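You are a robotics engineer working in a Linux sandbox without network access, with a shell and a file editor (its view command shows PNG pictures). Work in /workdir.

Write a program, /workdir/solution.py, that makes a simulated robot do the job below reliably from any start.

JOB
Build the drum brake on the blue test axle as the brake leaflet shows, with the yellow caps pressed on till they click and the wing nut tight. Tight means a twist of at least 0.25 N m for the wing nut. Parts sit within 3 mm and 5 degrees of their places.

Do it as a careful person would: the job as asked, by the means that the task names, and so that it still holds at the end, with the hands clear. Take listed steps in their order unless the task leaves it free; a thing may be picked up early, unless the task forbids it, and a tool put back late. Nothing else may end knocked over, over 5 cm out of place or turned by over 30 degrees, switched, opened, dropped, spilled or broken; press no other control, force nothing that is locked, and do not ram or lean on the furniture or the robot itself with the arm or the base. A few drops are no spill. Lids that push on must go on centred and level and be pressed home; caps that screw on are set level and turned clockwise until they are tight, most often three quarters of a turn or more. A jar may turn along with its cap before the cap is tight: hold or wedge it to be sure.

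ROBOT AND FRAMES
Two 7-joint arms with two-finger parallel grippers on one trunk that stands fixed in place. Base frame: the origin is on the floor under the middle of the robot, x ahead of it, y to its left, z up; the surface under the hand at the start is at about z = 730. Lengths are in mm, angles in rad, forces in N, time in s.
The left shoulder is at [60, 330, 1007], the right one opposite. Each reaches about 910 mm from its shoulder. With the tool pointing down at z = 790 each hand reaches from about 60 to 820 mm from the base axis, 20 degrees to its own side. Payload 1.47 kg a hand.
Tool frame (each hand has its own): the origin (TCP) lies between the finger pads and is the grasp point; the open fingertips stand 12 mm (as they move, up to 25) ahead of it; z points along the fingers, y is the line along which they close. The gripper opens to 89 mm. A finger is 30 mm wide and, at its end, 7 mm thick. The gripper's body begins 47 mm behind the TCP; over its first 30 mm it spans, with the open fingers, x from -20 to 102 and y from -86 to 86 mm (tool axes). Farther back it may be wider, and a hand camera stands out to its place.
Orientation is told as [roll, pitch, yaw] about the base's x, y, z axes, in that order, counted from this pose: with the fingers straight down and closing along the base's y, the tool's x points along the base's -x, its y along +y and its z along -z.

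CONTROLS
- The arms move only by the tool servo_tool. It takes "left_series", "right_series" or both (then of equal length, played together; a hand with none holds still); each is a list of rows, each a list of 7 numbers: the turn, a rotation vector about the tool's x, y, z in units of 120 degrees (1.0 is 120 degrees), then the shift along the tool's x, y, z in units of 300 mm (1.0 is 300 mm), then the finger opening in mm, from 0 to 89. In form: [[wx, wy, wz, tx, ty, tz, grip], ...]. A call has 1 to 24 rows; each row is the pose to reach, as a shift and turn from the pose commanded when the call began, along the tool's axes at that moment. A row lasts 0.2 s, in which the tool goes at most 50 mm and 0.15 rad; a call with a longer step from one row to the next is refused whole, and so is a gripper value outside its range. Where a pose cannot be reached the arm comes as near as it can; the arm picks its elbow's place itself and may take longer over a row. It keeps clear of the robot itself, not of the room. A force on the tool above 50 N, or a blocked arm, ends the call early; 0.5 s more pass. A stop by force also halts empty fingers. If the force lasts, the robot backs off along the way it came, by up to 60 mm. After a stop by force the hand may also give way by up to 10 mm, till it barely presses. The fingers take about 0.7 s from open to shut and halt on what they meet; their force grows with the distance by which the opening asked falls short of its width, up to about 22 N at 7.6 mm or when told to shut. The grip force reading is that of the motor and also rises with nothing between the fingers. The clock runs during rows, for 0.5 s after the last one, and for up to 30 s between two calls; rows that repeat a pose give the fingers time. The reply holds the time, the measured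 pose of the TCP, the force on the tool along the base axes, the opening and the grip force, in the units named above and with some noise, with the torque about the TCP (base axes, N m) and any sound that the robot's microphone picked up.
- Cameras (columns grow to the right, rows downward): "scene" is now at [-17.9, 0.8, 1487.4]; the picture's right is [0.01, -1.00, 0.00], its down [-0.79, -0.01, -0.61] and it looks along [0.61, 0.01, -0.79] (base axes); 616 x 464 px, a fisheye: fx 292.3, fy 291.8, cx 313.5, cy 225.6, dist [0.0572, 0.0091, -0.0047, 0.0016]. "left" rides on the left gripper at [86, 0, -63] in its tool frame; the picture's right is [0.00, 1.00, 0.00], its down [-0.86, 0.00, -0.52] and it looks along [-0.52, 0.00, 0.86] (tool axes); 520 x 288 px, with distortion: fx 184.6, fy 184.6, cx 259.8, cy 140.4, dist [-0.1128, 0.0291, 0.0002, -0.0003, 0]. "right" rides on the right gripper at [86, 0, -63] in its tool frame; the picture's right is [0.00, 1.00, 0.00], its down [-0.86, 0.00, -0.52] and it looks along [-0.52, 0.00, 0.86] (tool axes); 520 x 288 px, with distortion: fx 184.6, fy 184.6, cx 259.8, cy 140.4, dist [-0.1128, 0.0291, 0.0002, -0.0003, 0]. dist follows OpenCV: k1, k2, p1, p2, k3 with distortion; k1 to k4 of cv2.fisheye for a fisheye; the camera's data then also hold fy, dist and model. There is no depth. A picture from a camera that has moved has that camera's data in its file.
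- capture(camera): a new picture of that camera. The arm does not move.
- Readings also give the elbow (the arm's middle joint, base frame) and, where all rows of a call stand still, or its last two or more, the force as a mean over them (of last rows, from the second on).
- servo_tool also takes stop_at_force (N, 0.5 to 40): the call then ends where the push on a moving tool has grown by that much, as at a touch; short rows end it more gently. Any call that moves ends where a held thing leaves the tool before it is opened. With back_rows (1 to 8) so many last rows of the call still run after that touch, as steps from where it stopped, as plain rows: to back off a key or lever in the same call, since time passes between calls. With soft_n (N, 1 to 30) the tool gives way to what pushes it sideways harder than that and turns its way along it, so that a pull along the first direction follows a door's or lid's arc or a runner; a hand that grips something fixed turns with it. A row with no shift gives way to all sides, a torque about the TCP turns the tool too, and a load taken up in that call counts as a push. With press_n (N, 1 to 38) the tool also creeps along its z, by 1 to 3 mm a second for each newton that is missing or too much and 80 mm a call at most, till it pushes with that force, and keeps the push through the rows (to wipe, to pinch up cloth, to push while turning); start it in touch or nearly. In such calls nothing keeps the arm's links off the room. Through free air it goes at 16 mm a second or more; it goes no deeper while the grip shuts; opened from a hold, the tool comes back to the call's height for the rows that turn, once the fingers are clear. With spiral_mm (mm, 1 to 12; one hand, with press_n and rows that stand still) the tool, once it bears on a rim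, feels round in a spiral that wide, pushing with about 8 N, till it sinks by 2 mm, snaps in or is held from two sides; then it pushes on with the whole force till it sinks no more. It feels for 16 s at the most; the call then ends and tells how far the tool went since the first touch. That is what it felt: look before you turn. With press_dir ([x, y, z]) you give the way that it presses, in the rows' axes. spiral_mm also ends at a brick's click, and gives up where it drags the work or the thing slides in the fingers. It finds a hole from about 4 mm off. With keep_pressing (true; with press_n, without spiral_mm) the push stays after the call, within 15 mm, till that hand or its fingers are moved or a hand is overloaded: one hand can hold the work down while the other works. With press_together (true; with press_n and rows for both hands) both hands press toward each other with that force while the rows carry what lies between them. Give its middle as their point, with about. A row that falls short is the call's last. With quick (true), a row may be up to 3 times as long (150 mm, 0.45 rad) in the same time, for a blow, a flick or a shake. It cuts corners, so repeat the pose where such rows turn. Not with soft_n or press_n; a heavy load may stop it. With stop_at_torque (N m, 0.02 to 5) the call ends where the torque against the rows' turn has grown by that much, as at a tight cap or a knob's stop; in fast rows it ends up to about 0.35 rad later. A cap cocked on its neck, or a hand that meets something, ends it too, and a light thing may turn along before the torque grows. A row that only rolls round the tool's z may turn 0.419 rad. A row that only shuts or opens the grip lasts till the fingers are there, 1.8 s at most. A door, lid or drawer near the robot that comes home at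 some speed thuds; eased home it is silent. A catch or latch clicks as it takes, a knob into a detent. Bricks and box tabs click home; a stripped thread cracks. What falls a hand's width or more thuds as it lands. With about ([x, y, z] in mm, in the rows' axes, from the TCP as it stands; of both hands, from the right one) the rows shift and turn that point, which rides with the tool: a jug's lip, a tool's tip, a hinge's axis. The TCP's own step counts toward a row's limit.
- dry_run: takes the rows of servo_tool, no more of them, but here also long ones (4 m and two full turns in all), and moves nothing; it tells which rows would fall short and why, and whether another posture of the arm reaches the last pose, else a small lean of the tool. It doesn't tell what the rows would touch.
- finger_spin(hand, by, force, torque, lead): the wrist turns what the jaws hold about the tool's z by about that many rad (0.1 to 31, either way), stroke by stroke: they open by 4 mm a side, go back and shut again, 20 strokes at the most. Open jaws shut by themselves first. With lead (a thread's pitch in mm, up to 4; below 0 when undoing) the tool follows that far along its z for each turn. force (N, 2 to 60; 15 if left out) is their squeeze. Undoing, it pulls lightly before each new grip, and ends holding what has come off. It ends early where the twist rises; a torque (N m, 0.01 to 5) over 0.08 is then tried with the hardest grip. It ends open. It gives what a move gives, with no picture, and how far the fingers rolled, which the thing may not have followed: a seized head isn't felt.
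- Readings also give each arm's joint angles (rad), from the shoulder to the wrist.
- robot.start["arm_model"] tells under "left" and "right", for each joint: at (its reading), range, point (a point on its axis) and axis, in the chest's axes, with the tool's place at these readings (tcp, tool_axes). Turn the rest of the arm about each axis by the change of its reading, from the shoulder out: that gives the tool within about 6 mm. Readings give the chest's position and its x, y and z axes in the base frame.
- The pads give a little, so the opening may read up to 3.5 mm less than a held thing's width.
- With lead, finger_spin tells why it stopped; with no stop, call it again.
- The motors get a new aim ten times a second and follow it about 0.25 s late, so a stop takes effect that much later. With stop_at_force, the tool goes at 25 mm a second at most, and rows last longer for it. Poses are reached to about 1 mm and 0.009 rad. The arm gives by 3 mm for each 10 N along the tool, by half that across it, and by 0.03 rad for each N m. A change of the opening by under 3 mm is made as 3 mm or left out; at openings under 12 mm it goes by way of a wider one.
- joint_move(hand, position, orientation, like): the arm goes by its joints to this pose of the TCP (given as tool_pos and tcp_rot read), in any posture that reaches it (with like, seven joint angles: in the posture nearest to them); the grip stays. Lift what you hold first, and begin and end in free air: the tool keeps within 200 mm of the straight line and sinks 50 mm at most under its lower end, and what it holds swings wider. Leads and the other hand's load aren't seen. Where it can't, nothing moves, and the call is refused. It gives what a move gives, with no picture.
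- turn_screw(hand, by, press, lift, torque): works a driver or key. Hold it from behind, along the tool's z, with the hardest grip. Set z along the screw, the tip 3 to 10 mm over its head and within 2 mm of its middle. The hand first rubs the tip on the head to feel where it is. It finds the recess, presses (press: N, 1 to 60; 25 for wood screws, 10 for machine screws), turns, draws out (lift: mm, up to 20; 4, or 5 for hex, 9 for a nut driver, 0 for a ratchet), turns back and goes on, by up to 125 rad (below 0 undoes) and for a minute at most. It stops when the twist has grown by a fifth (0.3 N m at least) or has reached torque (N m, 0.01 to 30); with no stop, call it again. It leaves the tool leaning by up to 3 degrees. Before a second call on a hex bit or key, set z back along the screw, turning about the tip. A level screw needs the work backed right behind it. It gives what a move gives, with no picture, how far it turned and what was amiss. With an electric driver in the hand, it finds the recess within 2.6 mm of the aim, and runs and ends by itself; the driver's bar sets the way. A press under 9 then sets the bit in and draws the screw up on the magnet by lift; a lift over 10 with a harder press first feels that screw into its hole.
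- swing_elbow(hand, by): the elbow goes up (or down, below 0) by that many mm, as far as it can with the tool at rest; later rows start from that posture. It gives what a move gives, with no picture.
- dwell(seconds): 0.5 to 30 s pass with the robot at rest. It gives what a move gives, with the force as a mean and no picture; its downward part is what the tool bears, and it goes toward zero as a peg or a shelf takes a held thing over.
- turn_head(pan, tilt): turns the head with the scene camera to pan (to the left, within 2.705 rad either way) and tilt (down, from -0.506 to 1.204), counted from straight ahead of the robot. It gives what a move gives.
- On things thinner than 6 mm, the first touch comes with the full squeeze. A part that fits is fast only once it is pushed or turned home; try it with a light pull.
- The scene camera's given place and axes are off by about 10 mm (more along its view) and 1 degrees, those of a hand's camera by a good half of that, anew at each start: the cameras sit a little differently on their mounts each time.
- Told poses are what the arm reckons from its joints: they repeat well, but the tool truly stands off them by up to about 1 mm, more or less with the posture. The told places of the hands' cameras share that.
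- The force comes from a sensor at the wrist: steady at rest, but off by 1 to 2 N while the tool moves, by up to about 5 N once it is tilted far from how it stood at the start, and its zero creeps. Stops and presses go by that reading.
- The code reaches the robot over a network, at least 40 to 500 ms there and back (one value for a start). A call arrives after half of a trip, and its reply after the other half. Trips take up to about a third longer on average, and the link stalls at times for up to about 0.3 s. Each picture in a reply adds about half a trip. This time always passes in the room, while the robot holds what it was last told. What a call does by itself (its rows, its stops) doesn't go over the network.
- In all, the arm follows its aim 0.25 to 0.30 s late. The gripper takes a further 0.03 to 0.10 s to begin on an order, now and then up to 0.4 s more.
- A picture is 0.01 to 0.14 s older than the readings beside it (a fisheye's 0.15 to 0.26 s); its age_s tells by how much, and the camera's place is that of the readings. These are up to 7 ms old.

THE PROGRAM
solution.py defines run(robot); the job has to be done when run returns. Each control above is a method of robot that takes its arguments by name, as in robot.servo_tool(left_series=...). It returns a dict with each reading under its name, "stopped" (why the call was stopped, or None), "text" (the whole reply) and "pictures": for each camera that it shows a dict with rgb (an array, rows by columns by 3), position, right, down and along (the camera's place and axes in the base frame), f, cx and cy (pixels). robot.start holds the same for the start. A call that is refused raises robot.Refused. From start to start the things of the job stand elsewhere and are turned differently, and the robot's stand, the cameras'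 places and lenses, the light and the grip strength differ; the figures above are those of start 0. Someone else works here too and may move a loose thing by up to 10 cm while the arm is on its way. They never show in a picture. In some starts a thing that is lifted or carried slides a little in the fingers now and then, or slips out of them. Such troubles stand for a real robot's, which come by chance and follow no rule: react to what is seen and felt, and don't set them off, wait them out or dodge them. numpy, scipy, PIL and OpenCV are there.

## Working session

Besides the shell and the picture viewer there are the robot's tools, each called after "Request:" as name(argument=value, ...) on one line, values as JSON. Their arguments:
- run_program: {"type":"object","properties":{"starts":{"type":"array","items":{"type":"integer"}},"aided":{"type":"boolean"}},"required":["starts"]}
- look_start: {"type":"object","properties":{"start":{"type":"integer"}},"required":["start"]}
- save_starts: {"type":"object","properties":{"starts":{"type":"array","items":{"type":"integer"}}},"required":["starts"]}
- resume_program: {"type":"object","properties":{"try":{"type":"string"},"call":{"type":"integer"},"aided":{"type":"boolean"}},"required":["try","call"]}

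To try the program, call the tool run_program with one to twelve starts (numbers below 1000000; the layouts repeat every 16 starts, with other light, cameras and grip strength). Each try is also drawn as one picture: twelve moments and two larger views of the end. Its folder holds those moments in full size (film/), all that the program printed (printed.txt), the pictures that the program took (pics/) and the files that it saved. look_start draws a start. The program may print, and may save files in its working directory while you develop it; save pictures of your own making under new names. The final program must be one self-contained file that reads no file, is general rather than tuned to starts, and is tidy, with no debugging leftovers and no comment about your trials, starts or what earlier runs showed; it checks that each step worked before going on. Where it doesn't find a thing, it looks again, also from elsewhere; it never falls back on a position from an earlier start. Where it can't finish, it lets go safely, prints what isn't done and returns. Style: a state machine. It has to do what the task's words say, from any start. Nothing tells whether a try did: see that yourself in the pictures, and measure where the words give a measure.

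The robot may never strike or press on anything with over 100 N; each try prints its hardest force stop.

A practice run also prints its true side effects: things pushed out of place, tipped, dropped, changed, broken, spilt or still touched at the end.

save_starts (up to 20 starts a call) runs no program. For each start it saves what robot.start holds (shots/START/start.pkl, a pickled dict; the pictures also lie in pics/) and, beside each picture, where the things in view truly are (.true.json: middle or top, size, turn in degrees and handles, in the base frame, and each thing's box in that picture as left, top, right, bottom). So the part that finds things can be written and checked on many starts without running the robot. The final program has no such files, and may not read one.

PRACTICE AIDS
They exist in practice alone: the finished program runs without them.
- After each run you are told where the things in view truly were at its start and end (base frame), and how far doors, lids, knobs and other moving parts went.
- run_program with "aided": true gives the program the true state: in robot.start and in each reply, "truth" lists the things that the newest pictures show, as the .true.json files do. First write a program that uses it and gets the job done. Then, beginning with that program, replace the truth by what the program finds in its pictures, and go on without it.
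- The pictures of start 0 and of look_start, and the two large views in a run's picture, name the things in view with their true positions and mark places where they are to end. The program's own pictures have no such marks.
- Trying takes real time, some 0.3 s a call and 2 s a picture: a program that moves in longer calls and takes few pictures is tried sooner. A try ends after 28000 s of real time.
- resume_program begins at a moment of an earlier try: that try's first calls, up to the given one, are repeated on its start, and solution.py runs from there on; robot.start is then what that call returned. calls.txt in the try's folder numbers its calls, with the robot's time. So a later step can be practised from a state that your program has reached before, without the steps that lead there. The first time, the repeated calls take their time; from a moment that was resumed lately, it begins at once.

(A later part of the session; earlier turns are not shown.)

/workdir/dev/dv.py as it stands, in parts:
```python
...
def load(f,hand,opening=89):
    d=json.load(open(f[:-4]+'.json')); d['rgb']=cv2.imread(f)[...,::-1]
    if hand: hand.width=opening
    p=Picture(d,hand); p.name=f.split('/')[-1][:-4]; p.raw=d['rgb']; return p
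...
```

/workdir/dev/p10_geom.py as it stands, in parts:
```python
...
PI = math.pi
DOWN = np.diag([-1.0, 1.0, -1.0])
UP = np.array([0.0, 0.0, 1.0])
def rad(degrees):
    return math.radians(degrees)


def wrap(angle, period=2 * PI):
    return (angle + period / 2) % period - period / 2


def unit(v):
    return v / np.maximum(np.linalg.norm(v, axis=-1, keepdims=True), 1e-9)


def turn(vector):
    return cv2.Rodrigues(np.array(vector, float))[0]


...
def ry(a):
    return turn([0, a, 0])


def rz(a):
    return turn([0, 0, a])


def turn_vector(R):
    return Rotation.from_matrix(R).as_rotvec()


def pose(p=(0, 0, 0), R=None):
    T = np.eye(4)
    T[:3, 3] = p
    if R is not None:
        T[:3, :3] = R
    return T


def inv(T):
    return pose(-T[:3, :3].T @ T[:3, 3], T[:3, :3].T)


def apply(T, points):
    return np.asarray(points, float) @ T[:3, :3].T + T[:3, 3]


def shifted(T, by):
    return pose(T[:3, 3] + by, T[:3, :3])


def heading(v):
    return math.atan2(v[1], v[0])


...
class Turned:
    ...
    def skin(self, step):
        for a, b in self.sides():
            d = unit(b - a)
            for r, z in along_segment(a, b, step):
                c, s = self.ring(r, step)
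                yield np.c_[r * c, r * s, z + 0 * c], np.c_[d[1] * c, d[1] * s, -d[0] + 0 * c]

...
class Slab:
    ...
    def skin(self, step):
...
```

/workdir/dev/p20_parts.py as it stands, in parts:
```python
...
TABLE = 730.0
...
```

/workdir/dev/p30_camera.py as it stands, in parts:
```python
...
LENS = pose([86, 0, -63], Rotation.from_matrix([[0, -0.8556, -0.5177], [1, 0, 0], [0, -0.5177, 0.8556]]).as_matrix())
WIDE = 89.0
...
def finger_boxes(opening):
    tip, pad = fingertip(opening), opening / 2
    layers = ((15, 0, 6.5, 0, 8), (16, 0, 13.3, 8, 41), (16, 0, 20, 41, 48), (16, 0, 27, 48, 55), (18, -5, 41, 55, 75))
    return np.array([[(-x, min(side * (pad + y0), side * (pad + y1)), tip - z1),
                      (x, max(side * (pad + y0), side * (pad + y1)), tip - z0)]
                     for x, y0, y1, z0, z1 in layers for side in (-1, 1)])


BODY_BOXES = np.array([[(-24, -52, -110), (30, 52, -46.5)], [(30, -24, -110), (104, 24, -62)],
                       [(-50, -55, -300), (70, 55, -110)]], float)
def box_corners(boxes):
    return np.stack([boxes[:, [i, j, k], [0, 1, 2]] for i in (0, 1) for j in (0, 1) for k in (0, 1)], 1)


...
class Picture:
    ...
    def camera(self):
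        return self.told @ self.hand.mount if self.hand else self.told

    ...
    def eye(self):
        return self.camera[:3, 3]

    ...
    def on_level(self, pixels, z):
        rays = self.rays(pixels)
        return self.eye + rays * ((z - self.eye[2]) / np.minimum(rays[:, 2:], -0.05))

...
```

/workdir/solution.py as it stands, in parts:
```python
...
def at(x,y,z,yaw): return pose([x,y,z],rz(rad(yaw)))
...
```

View /workdir/pics/m.png

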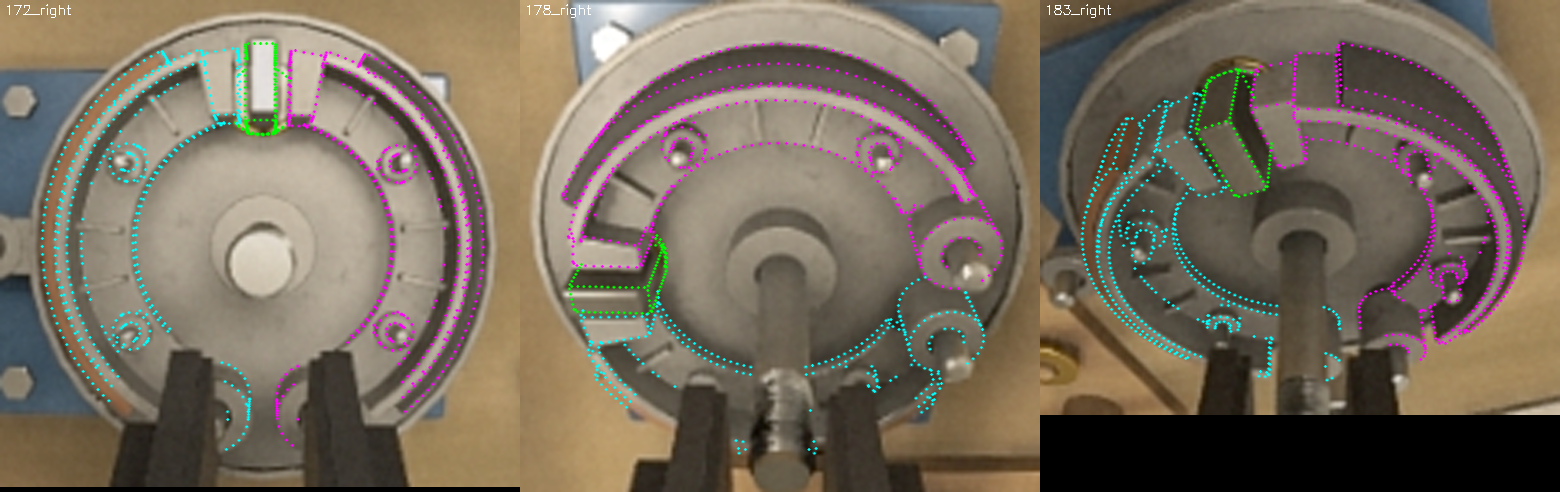

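```bash
cd /workdir/dev; cat > p50_hand.py <<'EOF'


# ---------------------------------------------------------------------------
# One arm with its gripper and camera.
# ---------------------------------------------------------------------------

class Dropped(Exception):
    """The held part has left the fingers."""


class Snag(Exception):
    """A move or a step did not go as planned."""


def lean_of(R):
    """The turn, as a vector, that takes a tool from straight down to where R points it."""
    return unit(np.cross(-UP, R[:, 2])) * math.acos(np.clip(-R[2, 2], -1, 1))


def yaw_of(R):
    return heading(-(turn(-lean_of(R)) @ R)[:, 0])


def rise(T, boxes, points):
    """How far boxes in the frame T must go up to be clear above the table and the points."""
    corners = apply(T, box_corners(boxes)).reshape(-1, 3)
    low, high = corners.min(0), corners.max(0)
    near = (points[:, 2] > low[2] - 25) & ((points[:, :2] > low[:2]) & (points[:, :2] < high[:2])).all(1)
    local = apply(inv(T), points[near]).astype(np.float32)
    down = np.where(np.abs(T[2, :3]) < 1e-6, 1e-6, -T[2, :3])
    enter, leave = -np.inf, np.inf
    for k in range(3):
        first, last = np.sort(boxes[:, :, k] / down[k], 1).astype(np.float32).T
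        start = local[:, k] / np.float32(down[k])
        enter, leave = np.maximum(enter, first[:, None] - start), np.minimum(leave, last[:, None] - start)
    return float(leave[enter < leave].max(initial=max(TABLE - low[2], -25)))


def grown(boxes, margin):
    return boxes + [[-margin], [margin]]


def between(A, B, step, turn_step=0.14):
    """Poses on the straight way from A to B, without A."""
    shift, spin = B[:3, 3] - A[:3, 3], turn_vector(A[:3, :3].T @ B[:3, :3])
    n = max(1, math.ceil(np.linalg.norm(shift) / step), math.ceil(np.linalg.norm(spin) / turn_step))
    return [pose(A[:3, 3] + shift * k / n, A[:3, :3] @ turn(spin * k / n)) for k in range(1, n + 1)]


class Hand:
    FLANGE, WRIST_OFFSET, ARM = 247.0, 76.0, 649.0

    def __init__(self, robot, side):
        self.robot, self.side = robot, side
        self.sign = 1 if side == 'left' else -1
        self.shoulder = np.array([60.0, 330.0 * self.sign, 1007.0])
        self.home = pose([300, 430 * self.sign, 1020], rz(rad(70 * self.sign)) @ DOWN)
        self.mount = np.eye(4)
        self.load = self.grasp = self.load_width = None
        self.note(robot.start)
        self.aim, self.opening = self.at, min(WIDE, self.width)

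    def note(self, reply):
        def reading(name):
            return np.array(reply[f'{self.side}_{name}'], float)

        self.at = pose(reading('tool_pos'), Rotation.from_euler('xyz', reading('tcp_rot')).as_matrix() @ DOWN)
        self.force, self.torque = reading('wrist_force'), reading('ft_torque')
        self.width, self.joints = float(reading('gripper_width')), reading('joint angles')
        self.heard = str(reply.get('heard') or '')

    def look(self):
        return Picture(self.robot.capture(camera=self.side)['pictures'][self.side], self)

    # What the arm can reach.

    def bearing(self, T):
        return heading(T[:3, 3] - self.FLANGE * T[:3, 2] - self.shoulder)

    def wrist_turn(self, T):
        """The last joint's angle: it ends at 0 and at a full turn, where the camera faces the elbow."""
        return (yaw_of(T[:3, :3]) - self.bearing(T)) % (2 * PI)

    def present_turn(self):
        joint = PI + self.sign * self.joints[6]
        return joint + wrap(self.wrist_turn(self.aim) - joint)

    def slack(self, T):
        """How many mm the arm has to spare at a pose; below 0 where it cannot take it."""
        arm = T[:3, 3] - self.FLANGE * T[:3, 2] - self.shoulder
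        along = arm @ T[:3, 2]
        stretch = math.hypot(np.linalg.norm(arm - along * T[:3, 2]) - self.WRIST_OFFSET, along)
        fold = math.atan2(np.linalg.norm(np.cross(arm, T[:3, 2])), along)
        return min(self.ARM - 8 - stretch, stretch - 190, arm[0] - 60, 200 * (rad(155) - abs(self.wrist_turn(T) - PI)),
                   200 * (rad(140) - fold), 200 * (fold - rad(25)))

    # Moves.

    def rows(self, poses):
        steps = [inv(self.aim) @ T for T in poses]
        return {self.side + '_series': [[*map(float, turn_vector(step[:3, :3]) / rad(120)), *map(float, step[:3, 3] / 300),
                                         float(self.opening)] for step in steps]}

    def play(self, poses, **options):
        """Goes through the poses; tells whether a stop that was asked for ended it."""
        for first in range(0, len(poses), 24):
            chunk = poses[first:first + 24]
            reply = self.robot.servo_tool(**self.rows(chunk), **options)
            self.note(reply)
            stopped = reply['stopped'] or ''
            self.aim = self.at if stopped else chunk[-1]
            if self.load and ('left the tool' in stopped or self.width < self.load_width / 2):
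                raise Dropped
            if stopped and 'asked' not in stopped:
                raise Snag(stopped)
            if stopped:
                return True
        return False

    def move(self, T, step=40.0, rest=0, **options):
        return self.play(between(self.aim, T, step) + [T] * rest, **options)

    def move_by(self, shift, step=40.0, **options):
        return self.move(shifted(self.aim, shift), step, **options)

    def settle(self, T, step=15.0):
        """Goes to a pose in free air and corrects what is left over."""
        self.move(T, step, rest=2)
        for _ in range(3):
            error, skew = self.at[:3, 3] - T[:3, 3], turn_vector(self.at[:3, :3] @ T[:3, :3].T)
            if np.linalg.norm(error[:2]) < 0.3 and abs(error[2]) < 0.6 and np.abs(skew).max() < 0.009:
                break
            if np.linalg.norm(error) > 15 or np.linalg.norm(skew) > 0.1:
                self.aim = self.at
                raise Snag('the arm fell short')
            self.aim = pose(T[:3, 3] + np.where(np.abs(error) > 1.5, 1, 0.7) * error,
                            turn(np.where(np.abs(skew) > 0.009, skew, 0)) @ T[:3, :3])
            self.move(T, step, rest=2)

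    def set_fingers(self, opening):
        self.opening = opening
        self.play([self.aim] * 3)

    def boxes(self):
        boxes = [finger_boxes(self.width), BODY_BOXES]
        if self.load:
            points = apply(self.grasp, self.load.shape.skin[0])
            boxes.append([(points.min(0), points.max(0))])
        else:
            boxes.append(finger_boxes(self.opening))
        return np.vstack(boxes)

    def route(self, goal, obstacles):
        """Poses that lead up, over the obstacles and down to the goal, with the wrist turning the way it can."""
        start = self.aim
        ends = [np.r_[T[:3, 3], lean_of(T[:3, :3]), self.bearing(T) + wrist]
                for T, wrist in ((start, self.present_turn()), (goal, self.wrist_turn(goal)))]
        way = ends[1] - ends[0]
        step, margin = (28.0, 9.0) if self.load else (42.0, 14.0)
        n = max(1, math.ceil(np.linalg.norm(way[:3]) / step), math.ceil(np.linalg.norm(way[3:]) / 0.13))
        poses = [pose(v[:3], turn(v[3:6]) @ rz(v[6]) @ DOWN) for v in np.linspace(*ends, n + 1)]
        boxes = grown(self.boxes(), margin)
        floor = ndimage.maximum_filter1d([T[2, 3] + rise(T, boxes, obstacles) for T in poses], 3)
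        heights = np.maximum([T[2, 3] for T in poses], floor)
        heights = (heights - step * np.abs(np.subtract.outer(range(n + 1), range(n + 1)))).max(1)
        over = [shifted(T, UP * (z - T[2, 3])) for T, z in zip(poses, heights)]
        path = between(start, over[0], step / 2) + [over[0]] if heights[0] > start[2, 3] + 1 else []
        for A, B in zip(over, over[1:]):
            path += between(A, B, 48.0, 0.148)
        return path + ([over[-1]] + between(over[-1], goal, step / 2) if heights[-1] > goal[2, 3] + 1 else [])

    def can_follow(self, path):
        picks = sorted({*np.linspace(0, len(path) - 1, 12).astype(int)})
        return 'short' not in self.robot.dry_run(**self.rows([path[k] for k in picks]))['text']

    def travel(self, goal, obstacles, opening=None):
        if opening is not None and opening != self.opening:
            self.opening = opening
        path = self.route(goal, obstacles)
        if not self.can_follow(path):
            raise Snag('out of reach')
        self.play(path + [goal] * 2)
        if np.linalg.norm(self.at[:3, 3] - goal[:3, 3]) > 12:
            self.aim = self.at
            raise Snag('the arm fell short')
EOF
cat > x_survey.py <<'EOF'

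np.set_printoptions(precision=2,suppress=True,linewidth=200)
SIGHT = unit(LENS[:3, :3] @ [0, -0.18, 1])
NONE = np.zeros((0,3))

def blue_patches(picture):
    r, g, b = np.moveaxis(picture.rgb, 2, 0)
    mask = cv2.morphologyEx(((b > 1.3 * r + 4) & (b > 1.06 * g)).astype(np.uint8), cv2.MORPH_CLOSE, np.ones((3, 3)))
    found = []
    for contour in cv2.findContours(mask, cv2.RETR_EXTERNAL, cv2.CHAIN_APPROX_NONE)[0]:
        if cv2.contourArea(contour) > 60:
            points = picture.on_level(contour[:, 0], TABLE + 8)
            middle, sides, angle = cv2.minAreaRect(points[:, :2].astype(np.float32))
            misfit = abs(math.log(max(sides) / 152)) + abs(math.log((min(sides) + 1) / 114))
            if misfit < 1.0 and 150 < middle[0] < 900 and abs(middle[1]) < 700:
                found.append((misfit, pose([*middle, TABLE], rz(rad(angle + 90 * (sides[1] > sides[0])))), contour))
    return [entry[1:] for entry in sorted(found, key=lambda entry: entry[0])]

def viewpoint(target, distance, yaw, pitch):
    R = rz(yaw) @ ry(pitch) @ DOWN
    return pose(target - R @ (LENS[:3, 3] + distance * SIGHT), R)

def run(robot):
    import pickle
    L,R=Hand(robot,'left'),Hand(robot,'right')
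    log=[]
    def snap(h,tag):
        d=robot.capture(camera=h.side)['pictures'][h.side]; log.append((tag,h.side,h.width,d)); return Picture(d,h)
    for h in (L,R): h.travel(h.home,NONE)
    d=robot.capture(camera='scene')['pictures']['scene']; log.append(('scene',None,None,d))
    c=blue_patches(Picture(d))[0][0]; print(c[:3,3])
    target=c[:3,3]+[0,0,35]
    for h in (L,R):
        b=heading(target-h.shoulder)
        for tau,pitch,dist in ((40,-15,200),(90,10,180),(135,25,190),(180,30,180),(250,0,190),(310,15,170))[::h.sign]:
            for extra in (0,10,20,30,-10,-20,-30,-40):
                T=viewpoint(target,dist,b+rad(tau),rad(pitch+extra))
                if h.slack(T)>0: break
            else: print('none',h.side,tau); continue
            try: h.travel(T,apply(c,[[x,y,112] for x in(-15,15) for y in(-5,5)])); snap(h,'calib')
            except Snag as e: print(h.side,tau,pitch+extra,e,h.slack(T),robot.dry_run(**h.rows([T]))['text'])
        pts=[(-170,-1),(20,-1),(20,1),(-170,1),(190,1),(190,-1)]
        for x,k in [(-150,0),(-150,1),(20,1),(20,0),(180,0),(180,1)]:
            tg=np.array([c[0,3]+x,c[1,3]+h.sign*(90+190*k),TABLE+10]); best=None
            for yaw in range(0,360,15):
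                for pitch in (20,5,35):
                    T=viewpoint(tg,250,rad(yaw),rad(pitch))
                    cost=abs(h.wrist_turn(T)-h.present_turn())+abs(pitch-20)/10+2*abs(math.sin(rad(yaw)))
                    if h.slack(T)>5 and (best is None or cost<best[0]): best=cost,T
            if best is None: print('none',h.side,x,k); continue
            try: h.travel(best[1],apply(c,[[x,y,112] for x in(-15,15) for y in(-5,5)])); snap(h,'survey')
            except Snag as e: print(h.side,x,k,e,h.slack(best[1]),robot.dry_run(**h.rows([best[1]]))['text'])
        h.travel(h.home,NONE)
    pickle.dump(log,open('log.pkl','wb'))
EOF
cat p10_geom.py p20_parts.py p30_camera.py p50_hand.py x_survey.py > ../solution.py
```

```text
(no output)
```

Request:
run_program(starts=[17,20])

```text
start 17: the program ran to its end; ended at 89 s after 80 calls; force stops 0; side effects: none; picture: runs/019_start17/film.png
truly, at the start (base frame, mm): backing plate middle [285.0, 145.0, 749.0], turned -176.0 degrees; brake cam middle [551.0, 111.0, 752.0], turned 50.0 degrees; leading shoe middle [263.0, -149.0, 741.0], turned 96.0 degrees; trailing shoe middle [271.0, -10.0, 741.0], turned 137.0 degrees; return spring middle [323.0, -319.0, 735.0], turned 112.0 degrees; return spring middle [524.0, -96.0, 735.0], turned -32.0 degrees; link plate middle [467.0, -217.0, 749.0], turned -85.0 degrees; axle sleeve middle [342.0, -228.0, 744.0], turned -160.0 degrees; brake drum middle [458.0, 144.0, 756.0], turned 90.0 degrees; axle washer middle [461.0, -155.0, 749.0], turned -85.0 degrees; pin cap middle [228.0, -260.0, 736.0], turned 130.0 degrees; pin cap middle [512.0, -280.0, 746.0], turned -83.0 degrees; wing nut middle [455.0, 0.0, 750.0], turned -22.0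 degrees; brake parts board middle [469.0, -242.0, 747.0], turned -85.0 degrees; brake leaflet middle [721.0, -72.0, 863.0], turned -78.0 degrees
truly, at the end (base frame, mm): backing plate middle [285.0, 145.0, 749.0], turned -176.0 degrees; brake cam middle [551.0, 111.0, 752.0], turned 50.0 degrees; leading shoe middle [263.0, -149.0, 741.0], turned 96.0 degrees; trailing shoe middle [271.0, -10.0, 741.0], turned 137.0 degrees; return spring middle [323.0, -319.0, 735.0], turned 112.0 degrees; return spring middle [524.0, -96.0, 735.0], turned -32.0 degrees; link plate middle [467.0, -217.0, 749.0], turned -85.0 degrees; axle sleeve middle [342.0, -228.0, 744.0], turned -160.0 degrees; brake drum middle [458.0, 144.0, 756.0], turned 90.0 degrees; axle washer middle [461.0, -155.0, 749.0], turned -85.0 degrees; pin cap middle [512.0, -280.0, 746.0], turned -83.0 degrees; wing nut middle [455.0, 0.0, 750.0], turned -22.0 degrees; red tape gun middle [393.0, 442.0, 759.0], turned 5.0 degrees; brown carton back bottom flap middle [281.0, 670.0, 741.0], turned to 0.0 degrees (shut 90.0, open 0.0); brown carton back wall middle [370.0, 670.0, 741.0], turned to 178.0 degrees (shut 90.0, open 0.0); brake parts board middle [469.0, -242.0, 747.0], turned -85.0 degrees
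truly, parts that move: brown carton right bottom flap turns from 90 (shut) to 0 (open) degrees: -0 at the start, -0 to -0 on the way, -0 at the end; brown carton right wall turns from 90 (shut) to 0 (open) degrees: 2 at the start, 2 to 2 on the way, 2 at the end; brown carton back wall turns from 90 (shut) to 0 (open) degrees: 178 at the start, 178 to 178 on the way, 178 at the end; brown carton back top flap turns from 90 (shut) to 0 (open) degrees: 0 at the start, 0 to 0 on the way, 0 at the end; brown carton right top flap turns from 90 (shut) to 0 (open) degrees: -0 at the start, -0 to -0 on the way, -0 at the end; brown carton back bottom flap turns from 90 (shut) to 0 (open) degrees: 0 at the start, 0 to 0 on the way, 0 at the end
[423.99 -12.27 730.  ]
right -150 1 out of reach 30.400356328159745 right hand would fall short: row 1 (row 1: the arm would meet the robot's body; short by 21.0 mm and 0.192 rad; another posture of the arm reaches the last pose)

start 20: the program ran to its end; ended at 87 s after 81 calls; force stops 0; side effects: none; picture: runs/019_start20/film.png
truly, at the start (base frame, mm): backing plate middle [447.0, 206.0, 749.0], turned 129.0 degrees; brake cam middle [725.0, -264.0, 762.0], turned 96.0 degrees; leading shoe middle [440.0, -258.0, 741.0], turned 1.0 degrees; trailing shoe middle [475.0, -110.0, 741.0], turned -117.0 degrees; return spring middle [732.0, 74.0, 735.0], turned -2.0 degrees; return spring middle [641.0, -286.0, 745.0], turned -26.0 degrees; link plate middle [660.0, -210.0, 749.0], turned -90.0 degrees; axle sleeve middle [780.0, -295.0, 744.0], turned 173.0 degrees; brake drum middle [682.0, 245.0, 756.0], turned -118.0 degrees; axle washer middle [660.0, -147.0, 749.0], turned -90.0 degrees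; pin cap middle [535.0, -370.0, 736.0], turned -33.0 degrees; pin cap middle [519.0, -250.0, 736.0], turned 124.0 degrees; wing nut middle [866.0, -242.0, 742.0], turned -71.0 degrees; brake parts board middle [660.0, -235.0, 747.0], turned -90.0 degrees
truly, at the end (base frame, mm): backing plate middle [447.0, 206.0, 749.0], turned 129.0 degrees; brake cam middle [725.0, -264.0, 762.0], turned 96.0 degrees; leading shoe middle [440.0, -258.0, 741.0], turned 1.0 degrees; trailing shoe middle [475.0, -110.0, 741.0], turned -117.0 degrees; return spring middle [732.0, 74.0, 735.0], turned -2.0 degrees; return spring middle [641.0, -286.0, 745.0], turned -26.0 degrees; link plate middle [660.0, -210.0, 749.0], turned -90.0 degrees; axle sleeve middle [780.0, -295.0, 744.0], turned 173.0 degrees; brake drum middle [682.0, 245.0, 756.0], turned -118.0 degrees; axle washer middle [660.0, -147.0, 749.0], turned -90.0 degrees; pin cap middle [535.0, -370.0, 736.0], turned -33.0 degrees; pin cap middle [519.0, -250.0, 736.0], turned 124.0 degrees; brown carton right bottom flap middle [485.0, 635.0, 734.0], turned to -0.0 degrees (shut 90.0, open 0.0); brown carton back bottom flap middle [481.0, 670.0, 741.0], turned to 0.0 degrees (shut 90.0, open 0.0); red tape gun middle [593.0, 442.0, 759.0], turned 5.0 degrees; brown carton right wall middle [570.0, 635.0, 734.0], turned to 2.0 degrees (shut 90.0, open 0.0)
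truly, parts that move: brown carton right bottom flap turns from 90 (shut) to 0 (open) degrees: -0 at the start, -0 to -0 on the way, -0 at the end; brown carton back bottom flap turns from 90 (shut) to 0 (open) degrees: 0 at the start, 0 to 0 on the way, 0 at the end; brown carton right wall turns from 90 (shut) to 0 (open) degrees: 2 at the start, 2 to 2 on the way, 2 at the end; brown carton back top flap turns from 90 (shut) to 0 (open) degrees: 0 at the start, 0 to 0 on the way, 0 at the end; brown carton right top flap turns from 90 (shut) to 0 (open) degrees: -0 at the start, -0 to -0 on the way, -0 at the end
[594.49 -23.69 730.  ]
```

```bash
cd /workdir; ls; ls dev; wc -l dev/p*.py dev/x_survey.py; ls runs/019_start17 runs/019_start20
```

```text
dev
pics
runs
shots
solution.py
start0
P0.json
P1.json
P2.json
P3.json
P4.json
P5.json
arm0.py
base.py
c1.py
c2.py
c3.py
c4.py
c5.py
cam.py
crop.py
devfit.py
dv.py
ex1.py
ex10.py
ex11.py
ex12.py
ex13.py
ex2.py
ex3.py
ex4.py
ex5.py
ex6.py
ex7.py
ex8.py
ex9.py
mont.py
p10_geom.py
p20_parts.py
p30_camera.py
p50_hand.py
t1.py
t2.py
x_survey.py
  277 dev/p10_geom.py
   64 dev/p20_parts.py
  184 dev/p30_camera.py
  185 dev/p50_hand.py
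   54 dev/x_survey.py
  764 total
runs/019_start17:
calls.txt
film
film.png
log.pkl
pics
printed.txt
solution.py

runs/019_start20:
calls.txt
film
film.png
log.pkl
pics
printed.txt
solution.py
```

```bash
cd /workdir/dev; cat p10_geom.py p20_parts.py
```

```text
import math
from functools import cached_property

import cv2
import numpy as np
from scipy import ndimage
from scipy.spatial.transform import Rotation

# ---------------------------------------------------------------------------
# Geometry.  A pose is a 4 x 4 matrix; lengths are in mm, angles in rad.
# ---------------------------------------------------------------------------

PI = math.pi
DOWN = np.diag([-1.0, 1.0, -1.0])
UP = np.array([0.0, 0.0, 1.0])


def rad(degrees):
    return math.radians(degrees)


def wrap(angle, period=2 * PI):
    return (angle + period / 2) % period - period / 2


def unit(v):
    return v / np.maximum(np.linalg.norm(v, axis=-1, keepdims=True), 1e-9)


def turn(vector):
    return cv2.Rodrigues(np.array(vector, float))[0]


def rx(a):
    return turn([a, 0, 0])


def ry(a):
    return turn([0, a, 0])


def rz(a):
    return turn([0, 0, a])


def turn_vector(R):
    return Rotation.from_matrix(R).as_rotvec()


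def pose(p=(0, 0, 0), R=None):
    T = np.eye(4)
    T[:3, 3] = p
    if R is not None:
        T[:3, :3] = R
    return T


def inv(T):
    return pose(-T[:3, :3].T @ T[:3, 3], T[:3, :3].T)


def apply(T, points):
    return np.asarray(points, float) @ T[:3, :3].T + T[:3, 3]


def shifted(T, by):
    return pose(T[:3, 3] + by, T[:3, :3])


def heading(v):
    return math.atan2(v[1], v[0])


def tilt(T):
    return math.acos(np.clip(T[2, 2], -1, 1))


# ---------------------------------------------------------------------------
# Solids.  A shape knows its outline from any eye point and what hides it.
# ---------------------------------------------------------------------------

def along_segment(a, b, step):
    n = max(1, round(float(np.linalg.norm(b - a)) / step + 0.013))
    return a + (np.arange(n)[:, None] + 0.5) / n * (b - a)


def in_polygon(polygon, u, v):
    inside = np.zeros(u.shape, bool)
    for (u0, v0), (u1, v1) in zip(polygon, np.roll(polygon, -1, 0)):
        if v0 != v1:
            inside ^= ((v0 > v) != (v1 > v)) & (u < u0 + (v - v0) * (u1 - u0) / (v1 - v0))
    return inside


def sharp_corners(polygon):
    ahead = unit(np.roll(polygon, -1, 0) - polygon)
    return (ahead * np.roll(ahead, 1, 0)).sum(1) < math.cos(rad(35))


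class Turned:
    """A counter-clockwise (radius, height) profile swept round z, in full or along an arc."""

    def __init__(self, tone, profile, at=(0, 0, 0), R=None, arc=None):
        self.tone, self.profile, self.T, self.arc = tone, np.array(profile, float), pose(at, R), arc

    def corners(self):
        r, z = self.profile[:, 0].max(), self.profile[:, 1]
        a = np.linspace(*(self.arc or (0, 2 * PI)), 25)
        return np.array([[k * math.cos(t), k * math.sin(t), h] for t in a
                         for k in (r, self.profile[:, 0].min()) for h in (z.min(), z.max())])

    def covers(self, angle):
        return True if self.arc is None else (angle - self.arc[0]) % (2 * PI) < self.arc[1] - self.arc[0]

    def contains(self, p):
        return (in_polygon(self.profile, np.hypot(p[..., 0], p[..., 1]) + 1e-6, p[..., 2])
                & self.covers(np.arctan2(p[..., 1], p[..., 0])))

    def sides(self):
        return [(a, b) for a, b in zip(self.profile, np.roll(self.profile, -1, 0)) if a[0] + b[0] > 0]

    def ring(self, r, step):
        a0, a1 = self.arc or (0, 2 * PI)
        a = along_segment(np.array([a0]), np.array([a1]), min(step / max(r, 0.1), 0.6))[:, 0]
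        return np.cos(a), np.sin(a)

    def creases(self, step):
        for (r, z), sharp in zip(self.profile, sharp_corners(self.profile)):
            if r > 0 and sharp:
                c, s = self.ring(r, step)
                yield np.c_[r * c, r * s, z + 0 * c], np.c_[-s, c, 0 * c]
        for angle in self.arc or ():
            plane = np.array([[math.cos(angle), math.sin(angle), 0], [0, 0, 1]])
            for a, b in self.sides():
                p = along_segment(a, b, step) @ plane
                yield p, np.tile(unit(b - a) @ plane, (len(p), 1))

    def skin(self, step):
        for a, b in self.sides():
            d = unit(b - a)
            for r, z in along_segment(a, b, step):
                c, s = self.ring(r, step)
                yield np.c_[r * c, r * s, z + 0 * c], np.c_[d[1] * c, d[1] * s, -d[0] + 0 * c]

    def limbs(self, eye, step):
        """The lines along which the curved faces turn away from the eye."""
        rows = [np.c_[p, np.tile(unit(b - a), (len(p), 1))] for a, b in self.sides() if b[1] > a[1]
                for p in [along_segment(a, b, step)]]
        r, z, dr, dz = np.tile(np.vstack(rows), (2, 1)).T
        cosine = (r + dr * (eye[2] - z) / dz) / max(math.hypot(eye[0], eye[1]), 1e-6)
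        angle = heading(eye) + np.repeat([1, -1], len(r) // 2) * np.arccos(np.clip(cosine, -1, 1))
        c, s = np.cos(angle), np.sin(angle)
        return np.c_[r * c, r * s, z], np.c_[dr * c, dr * s, dz], (np.abs(cosine) < 1) & self.covers(angle)


class Slab:
    """A counter-clockwise outline drawn out along z."""

    def __init__(self, tone, outline, z0, z1, at=(0, 0, 0), R=None):
        self.tone, self.outline, self.z, self.T = tone, np.array(outline, float), (z0, z1), pose(at, R)

    def corners(self):
        return np.array([[x, y, z] for x, y in self.outline for z in self.z])

    def contains(self, p):
        return in_polygon(self.outline, p[..., 0], p[..., 1]) & (p[..., 2] > self.z[0]) & (p[..., 2] < self.z[1])

    def creases(self, step):
        for a, b, sharp in zip(self.outline, np.roll(self.outline, -1, 0), sharp_corners(self.outline)):
            lines = [(np.r_[a, z], np.r_[b, z]) for z in self.z]
            for u, v in lines + [(np.r_[a, self.z[0]], np.r_[a, self.z[1]])] * int(sharp):
                p = along_segment(u, v, step)
                yield p, np.tile(unit(v - u), (len(p), 1))

    def skin(self, step):
        low, high = self.outline.min(0), self.outline.max(0)
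        x, y = np.meshgrid(*[along_segment(low[[k]], high[[k]], step)[:, 0] for k in (0, 1)])
        face = np.c_[x.ravel(), y.ravel()][in_polygon(self.outline, x.ravel(), y.ravel())]
        for z, sign in zip(self.z, (-1, 1)):
            yield np.c_[face, np.full(len(face), z)], np.tile(sign * UP, (len(face), 1))
        for a, b in zip(self.outline, np.roll(self.outline, -1, 0)):
            d, p = unit(b - a), along_segment(a, b, step)
            for z in along_segment(np.array(self.z[:1]), np.array(self.z[1:]), step)[:, 0]:
                yield np.c_[p, np.full(len(p), z)], np.tile([d[1], -d[0], 0], (len(p), 1))

    def limbs(self, eye, step):
        return np.zeros((0, 3)), np.zeros((0, 3)), np.zeros(0, bool)


def rod(tone, r, z0, z1, bore=0.0, **where):
    return Turned(tone, [(bore, z0), (r, z0), (r, z1), (bore, z1)], **where)


def pin(tone, r, z0, z1, **where):
    """A rod with a ball end."""
    dome = [(r * math.cos(a), z1 - r + r * math.sin(a)) for a in np.radians([0, 30, 60])]
    return Turned(tone, [(0, z0), (r, z0), *dome, (0, z1)], **where)


def block(tone, x0, x1, y0, y1, z0, z1, **where):
    return Slab(tone, [(x0, y0), (x1, y0), (x1, y1), (x0, y1)], z0, z1, **where)


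class Shape:
    CELL = 0.5

    def __init__(self, *solids, step=2.0):
        self.solids, self.step = solids, step
        corners = np.vstack([apply(s.T, s.corners()) for s in solids])
        self.low, self.high = corners.min(0), corners.max(0)
        self.middle = (self.low + self.high) / 2
        self.radius = float(np.linalg.norm(corners - self.middle, axis=1).max())

    @cached_property
    def grid(self):
        """Which cells lie well inside the shape."""
        origin = self.low - 2 * self.CELL
        grid = np.zeros(np.ceil((self.high - origin) / self.CELL).astype(int) + 3, bool)
        for solid in self.solids:
            corners = (apply(solid.T, solid.corners()) - origin) / self.CELL
            box = tuple(slice(max(0, int(a) - 1), min(n, int(b) + 2))
                        for a, b, n in zip(corners.min(0), corners.max(0), grid.shape))
            cells = np.moveaxis(np.mgrid[box], 0, -1)
            grid[box] |= solid.contains(apply(inv(solid.T), origin + (cells + 0.5) * self.CELL))
        return ndimage.binary_erosion(grid)

    def filled(self, points):
        cells = np.floor((points - self.low) / self.CELL + 2).astype(int)
        cells = np.clip(cells, 0, np.array(self.grid.shape) - 1)
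        return self.grid[cells[..., 0], cells[..., 1], cells[..., 2]]

    def hides(self, points, eye):
        """Which points the shape hides from the eye, all in the shape's own frame."""
        rays = unit(eye - points)
        nearest = ((self.middle - points) * rays).sum(1)
        miss = np.linalg.norm(points + nearest[:, None] * rays - self.middle, axis=1)
        hidden = np.zeros(len(points), bool)
        near = np.flatnonzero((miss < self.radius) & (nearest > -self.radius))
        if len(near):
            steps = np.r_[np.arange(0, 12, 0.6), np.arange(12, 2 * self.radius, 1.2)]
            reach = np.maximum(nearest[near] - self.radius, 0)[:, None] + steps
            hidden[near] = self.filled(points[near, None] + reach[..., None] * rays[near, None]).any(1)
        return hidden

    def gathered(self, pieces):
        points, vectors, tones = [], [], []
        for solid in self.solids:
            for p, v in pieces(solid):
                points.append(apply(solid.T, p))
                vectors.append(v @ solid.T[:3, :3].T)
                tones += [solid.tone] * len(p)
        return np.vstack(points), np.vstack(vectors), np.array(tones)

    @cached_property
    def creases(self):
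        return self.gathered(lambda solid: solid.creases(self.step))[:2]

    @cached_property
    def skin(self):
        """Points spread over the surface, with their normals and tones."""
        return self.gathered(lambda solid: solid.skin(1.3 * self.step))

    def lines(self, eye):
        points, tangents = ([a] for a in self.creases)
        real = [np.ones(len(points[0]), bool)]
        for solid in self.solids:
            p, t, ok = solid.limbs(apply(inv(solid.T), eye), self.step)
            points.append(apply(solid.T, p))
            tangents.append(t @ solid.T[:3, :3].T)
            real.append(ok)
        return np.vstack(points), np.vstack(tangents), np.concatenate(real)

    def outline(self, eye):
        """Points and directions of all edges that the eye sees."""
        points, tangents, real = self.lines(eye)
        real[real] = ~self.hides(points[real], eye)
        return points[real], tangents[real]


# ---------------------------------------------------------------------------
# The things of the job.  The axle's frame has its origin at the foot of the
# axle, x toward the torque pin and y toward the anchor pins.
# ---------------------------------------------------------------------------

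TABLE = 730.0
AXLE_TOP = 108.0
TORQUE_PIN = (78.0, 0.0, 0.0)
BUSH = (0.0, -42.0, 0.0)


def anchor(side):
    return np.array([13.0 * side, 42.0, 0.0])


def shoe_shape(side, lining):
    def arc(a, b):
        return (rad(a), rad(b)) if side > 0 else (rad(180 - b), rad(180 - a))

    toe = np.array([(5.2, -50), (13.9, -48.6), (11.2, -33.2), (5.2, -33.2)]) * [side, 1]
    posts = [solid for y in (-22, 22) for solid in (rod('steel', 4.9, 9.3, 13.6, at=(34 * side, y, 0)),
                                                    pin('steel', 2.3, 13.6, 22, at=(34 * side, y, 0)))]
    return Shape(rod('steel', 9.5, 5, 21.8, 4.45, at=anchor(side)),
                 rod('steel', 48, 6, 9.3, 34, arc=arc(-74, 61)),
                 rod('steel', 50.9, 0, 21.7, 48, arc=arc(-74, 57)),
                 rod(lining, 54.9, 2, 19.7, 50.9, arc=arc(-64, 50)),
                 Slab('steel', toe[::side], 3, 18.8), *posts)


WING = [(11.2, 2), (21, 12), (24.3, 21), (22.4, 25.4), (16.6, 24.8), (9.5, 11)]

SHAPES = {
    'base': Shape(block('blue', -61.1, 91, -56.9, 56.9, 0, 8), rod('blue', 17.7, 8, 29.7),
                  rod('steel', 5.9, 29.7, AXLE_TOP), rod('blue', 7.9, 8, 29.5, at=TORQUE_PIN),
                  pin('steel', 3.9, 29.5, 46.3, at=TORQUE_PIN),
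                  *[rod('steel', 5.8, 8, 11.8, at=(x, y, 0)) for x in (-50, 80) for y in (-46, 46)], step=2.5),
    'board': Shape(block('wood', -112, 112, -88, 88, 0, 10), rod('wood', 15, 10, 34, 7, at=(-73.3, 63.2, 0)),
                   *[solid for x, r in ((-38, 3.5), (-12, 3.5), (-88, 4.9))
                     for solid in (rod('wood', r + 3.2, 10, 18, at=(x, 0, 0)), rod('wood', r, 18, 23, at=(x, 0, 0)))],
                   step=2.5),
    'plate': Shape(Turned('steel', [(6.35, 0), (65.8, 0), (65.8, 7.7), (63.6, 7.7), (63.6, 5), (13.8, 5),
                                    (13.8, 16), (6.35, 16)]),
                   rod('brass', 10.7, 0, 6.6, 6.9, at=BUSH), rod('steel', 9.3, 0, 5.5, 4.4, at=TORQUE_PIN),
                   block('steel', 65, 72, -7.7, 7.7, 0, 5.5),
                   *[solid for side in (-1, 1) for solid in (rod('steel', 7, 5, 10, at=anchor(side)),
                                                             pin('steel', 3.9, 10, 38.4, at=anchor(side)))], step=2.5),
    'cam': Shape(rod('steel', 5.7, 0, 22), rod('steel', 9.7, 22, 23.6), block('steel', -3.8, 3.8, -9.7, 9.7, 23.6, 43.8),
                 step=1.5),
    'leading shoe': shoe_shape(1, 'brown'),
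    'trailing shoe': shoe_shape(-1, 'dark'),
    'spring': Shape(rod('brass', 4.7, -23.7, 23.7, R=ry(PI / 2)),
                    *[rod('brass', 5.5, -0.9, 0.9, 3.2, at=(x, 0, 0)) for x in (-34, 34)], step=1.5),
    'link': Shape(block('dark', -6, 6, -6, 6, 0, 2.7), *[rod('dark', 8.5, 0, 2.7, 4.7, at=(x, 0, 0)) for x in (-13, 13)],
                  step=1.5),
    'cap': Shape(Turned('yellow', [(4.2, 0), (7.3, 0), (7.3, 9.6), (5.4, 12), (0, 12), (0, 9), (4.2, 9)]), step=1.2),
    'sleeve': Shape(rod('steel', 10.9, 0, 27.8, 6.5), step=1.5),
    'drum': Shape(rod('red', 62.1, 0, 38.8, 56.8), rod('red', 14.9, 33.3, 51.6, 6.5),
                  *[block('red', 13.5, 57.2, -5.5, 5.5, 33.3, 38.7, R=rz(rad(90 + 72 * k))) for k in range(5)], step=2.5),
    'washer': Shape(rod('brass', 14.8, 0, 2.5, 6.6), step=1.5),
    'nut': Shape(rod('steel', 11.4, 0, 10.9, 6.2), *[Slab('steel', WING, -2, 2, R=rz(a) @ rx(PI / 2)) for a in (0, PI)],
                 step=1.5),
}
```

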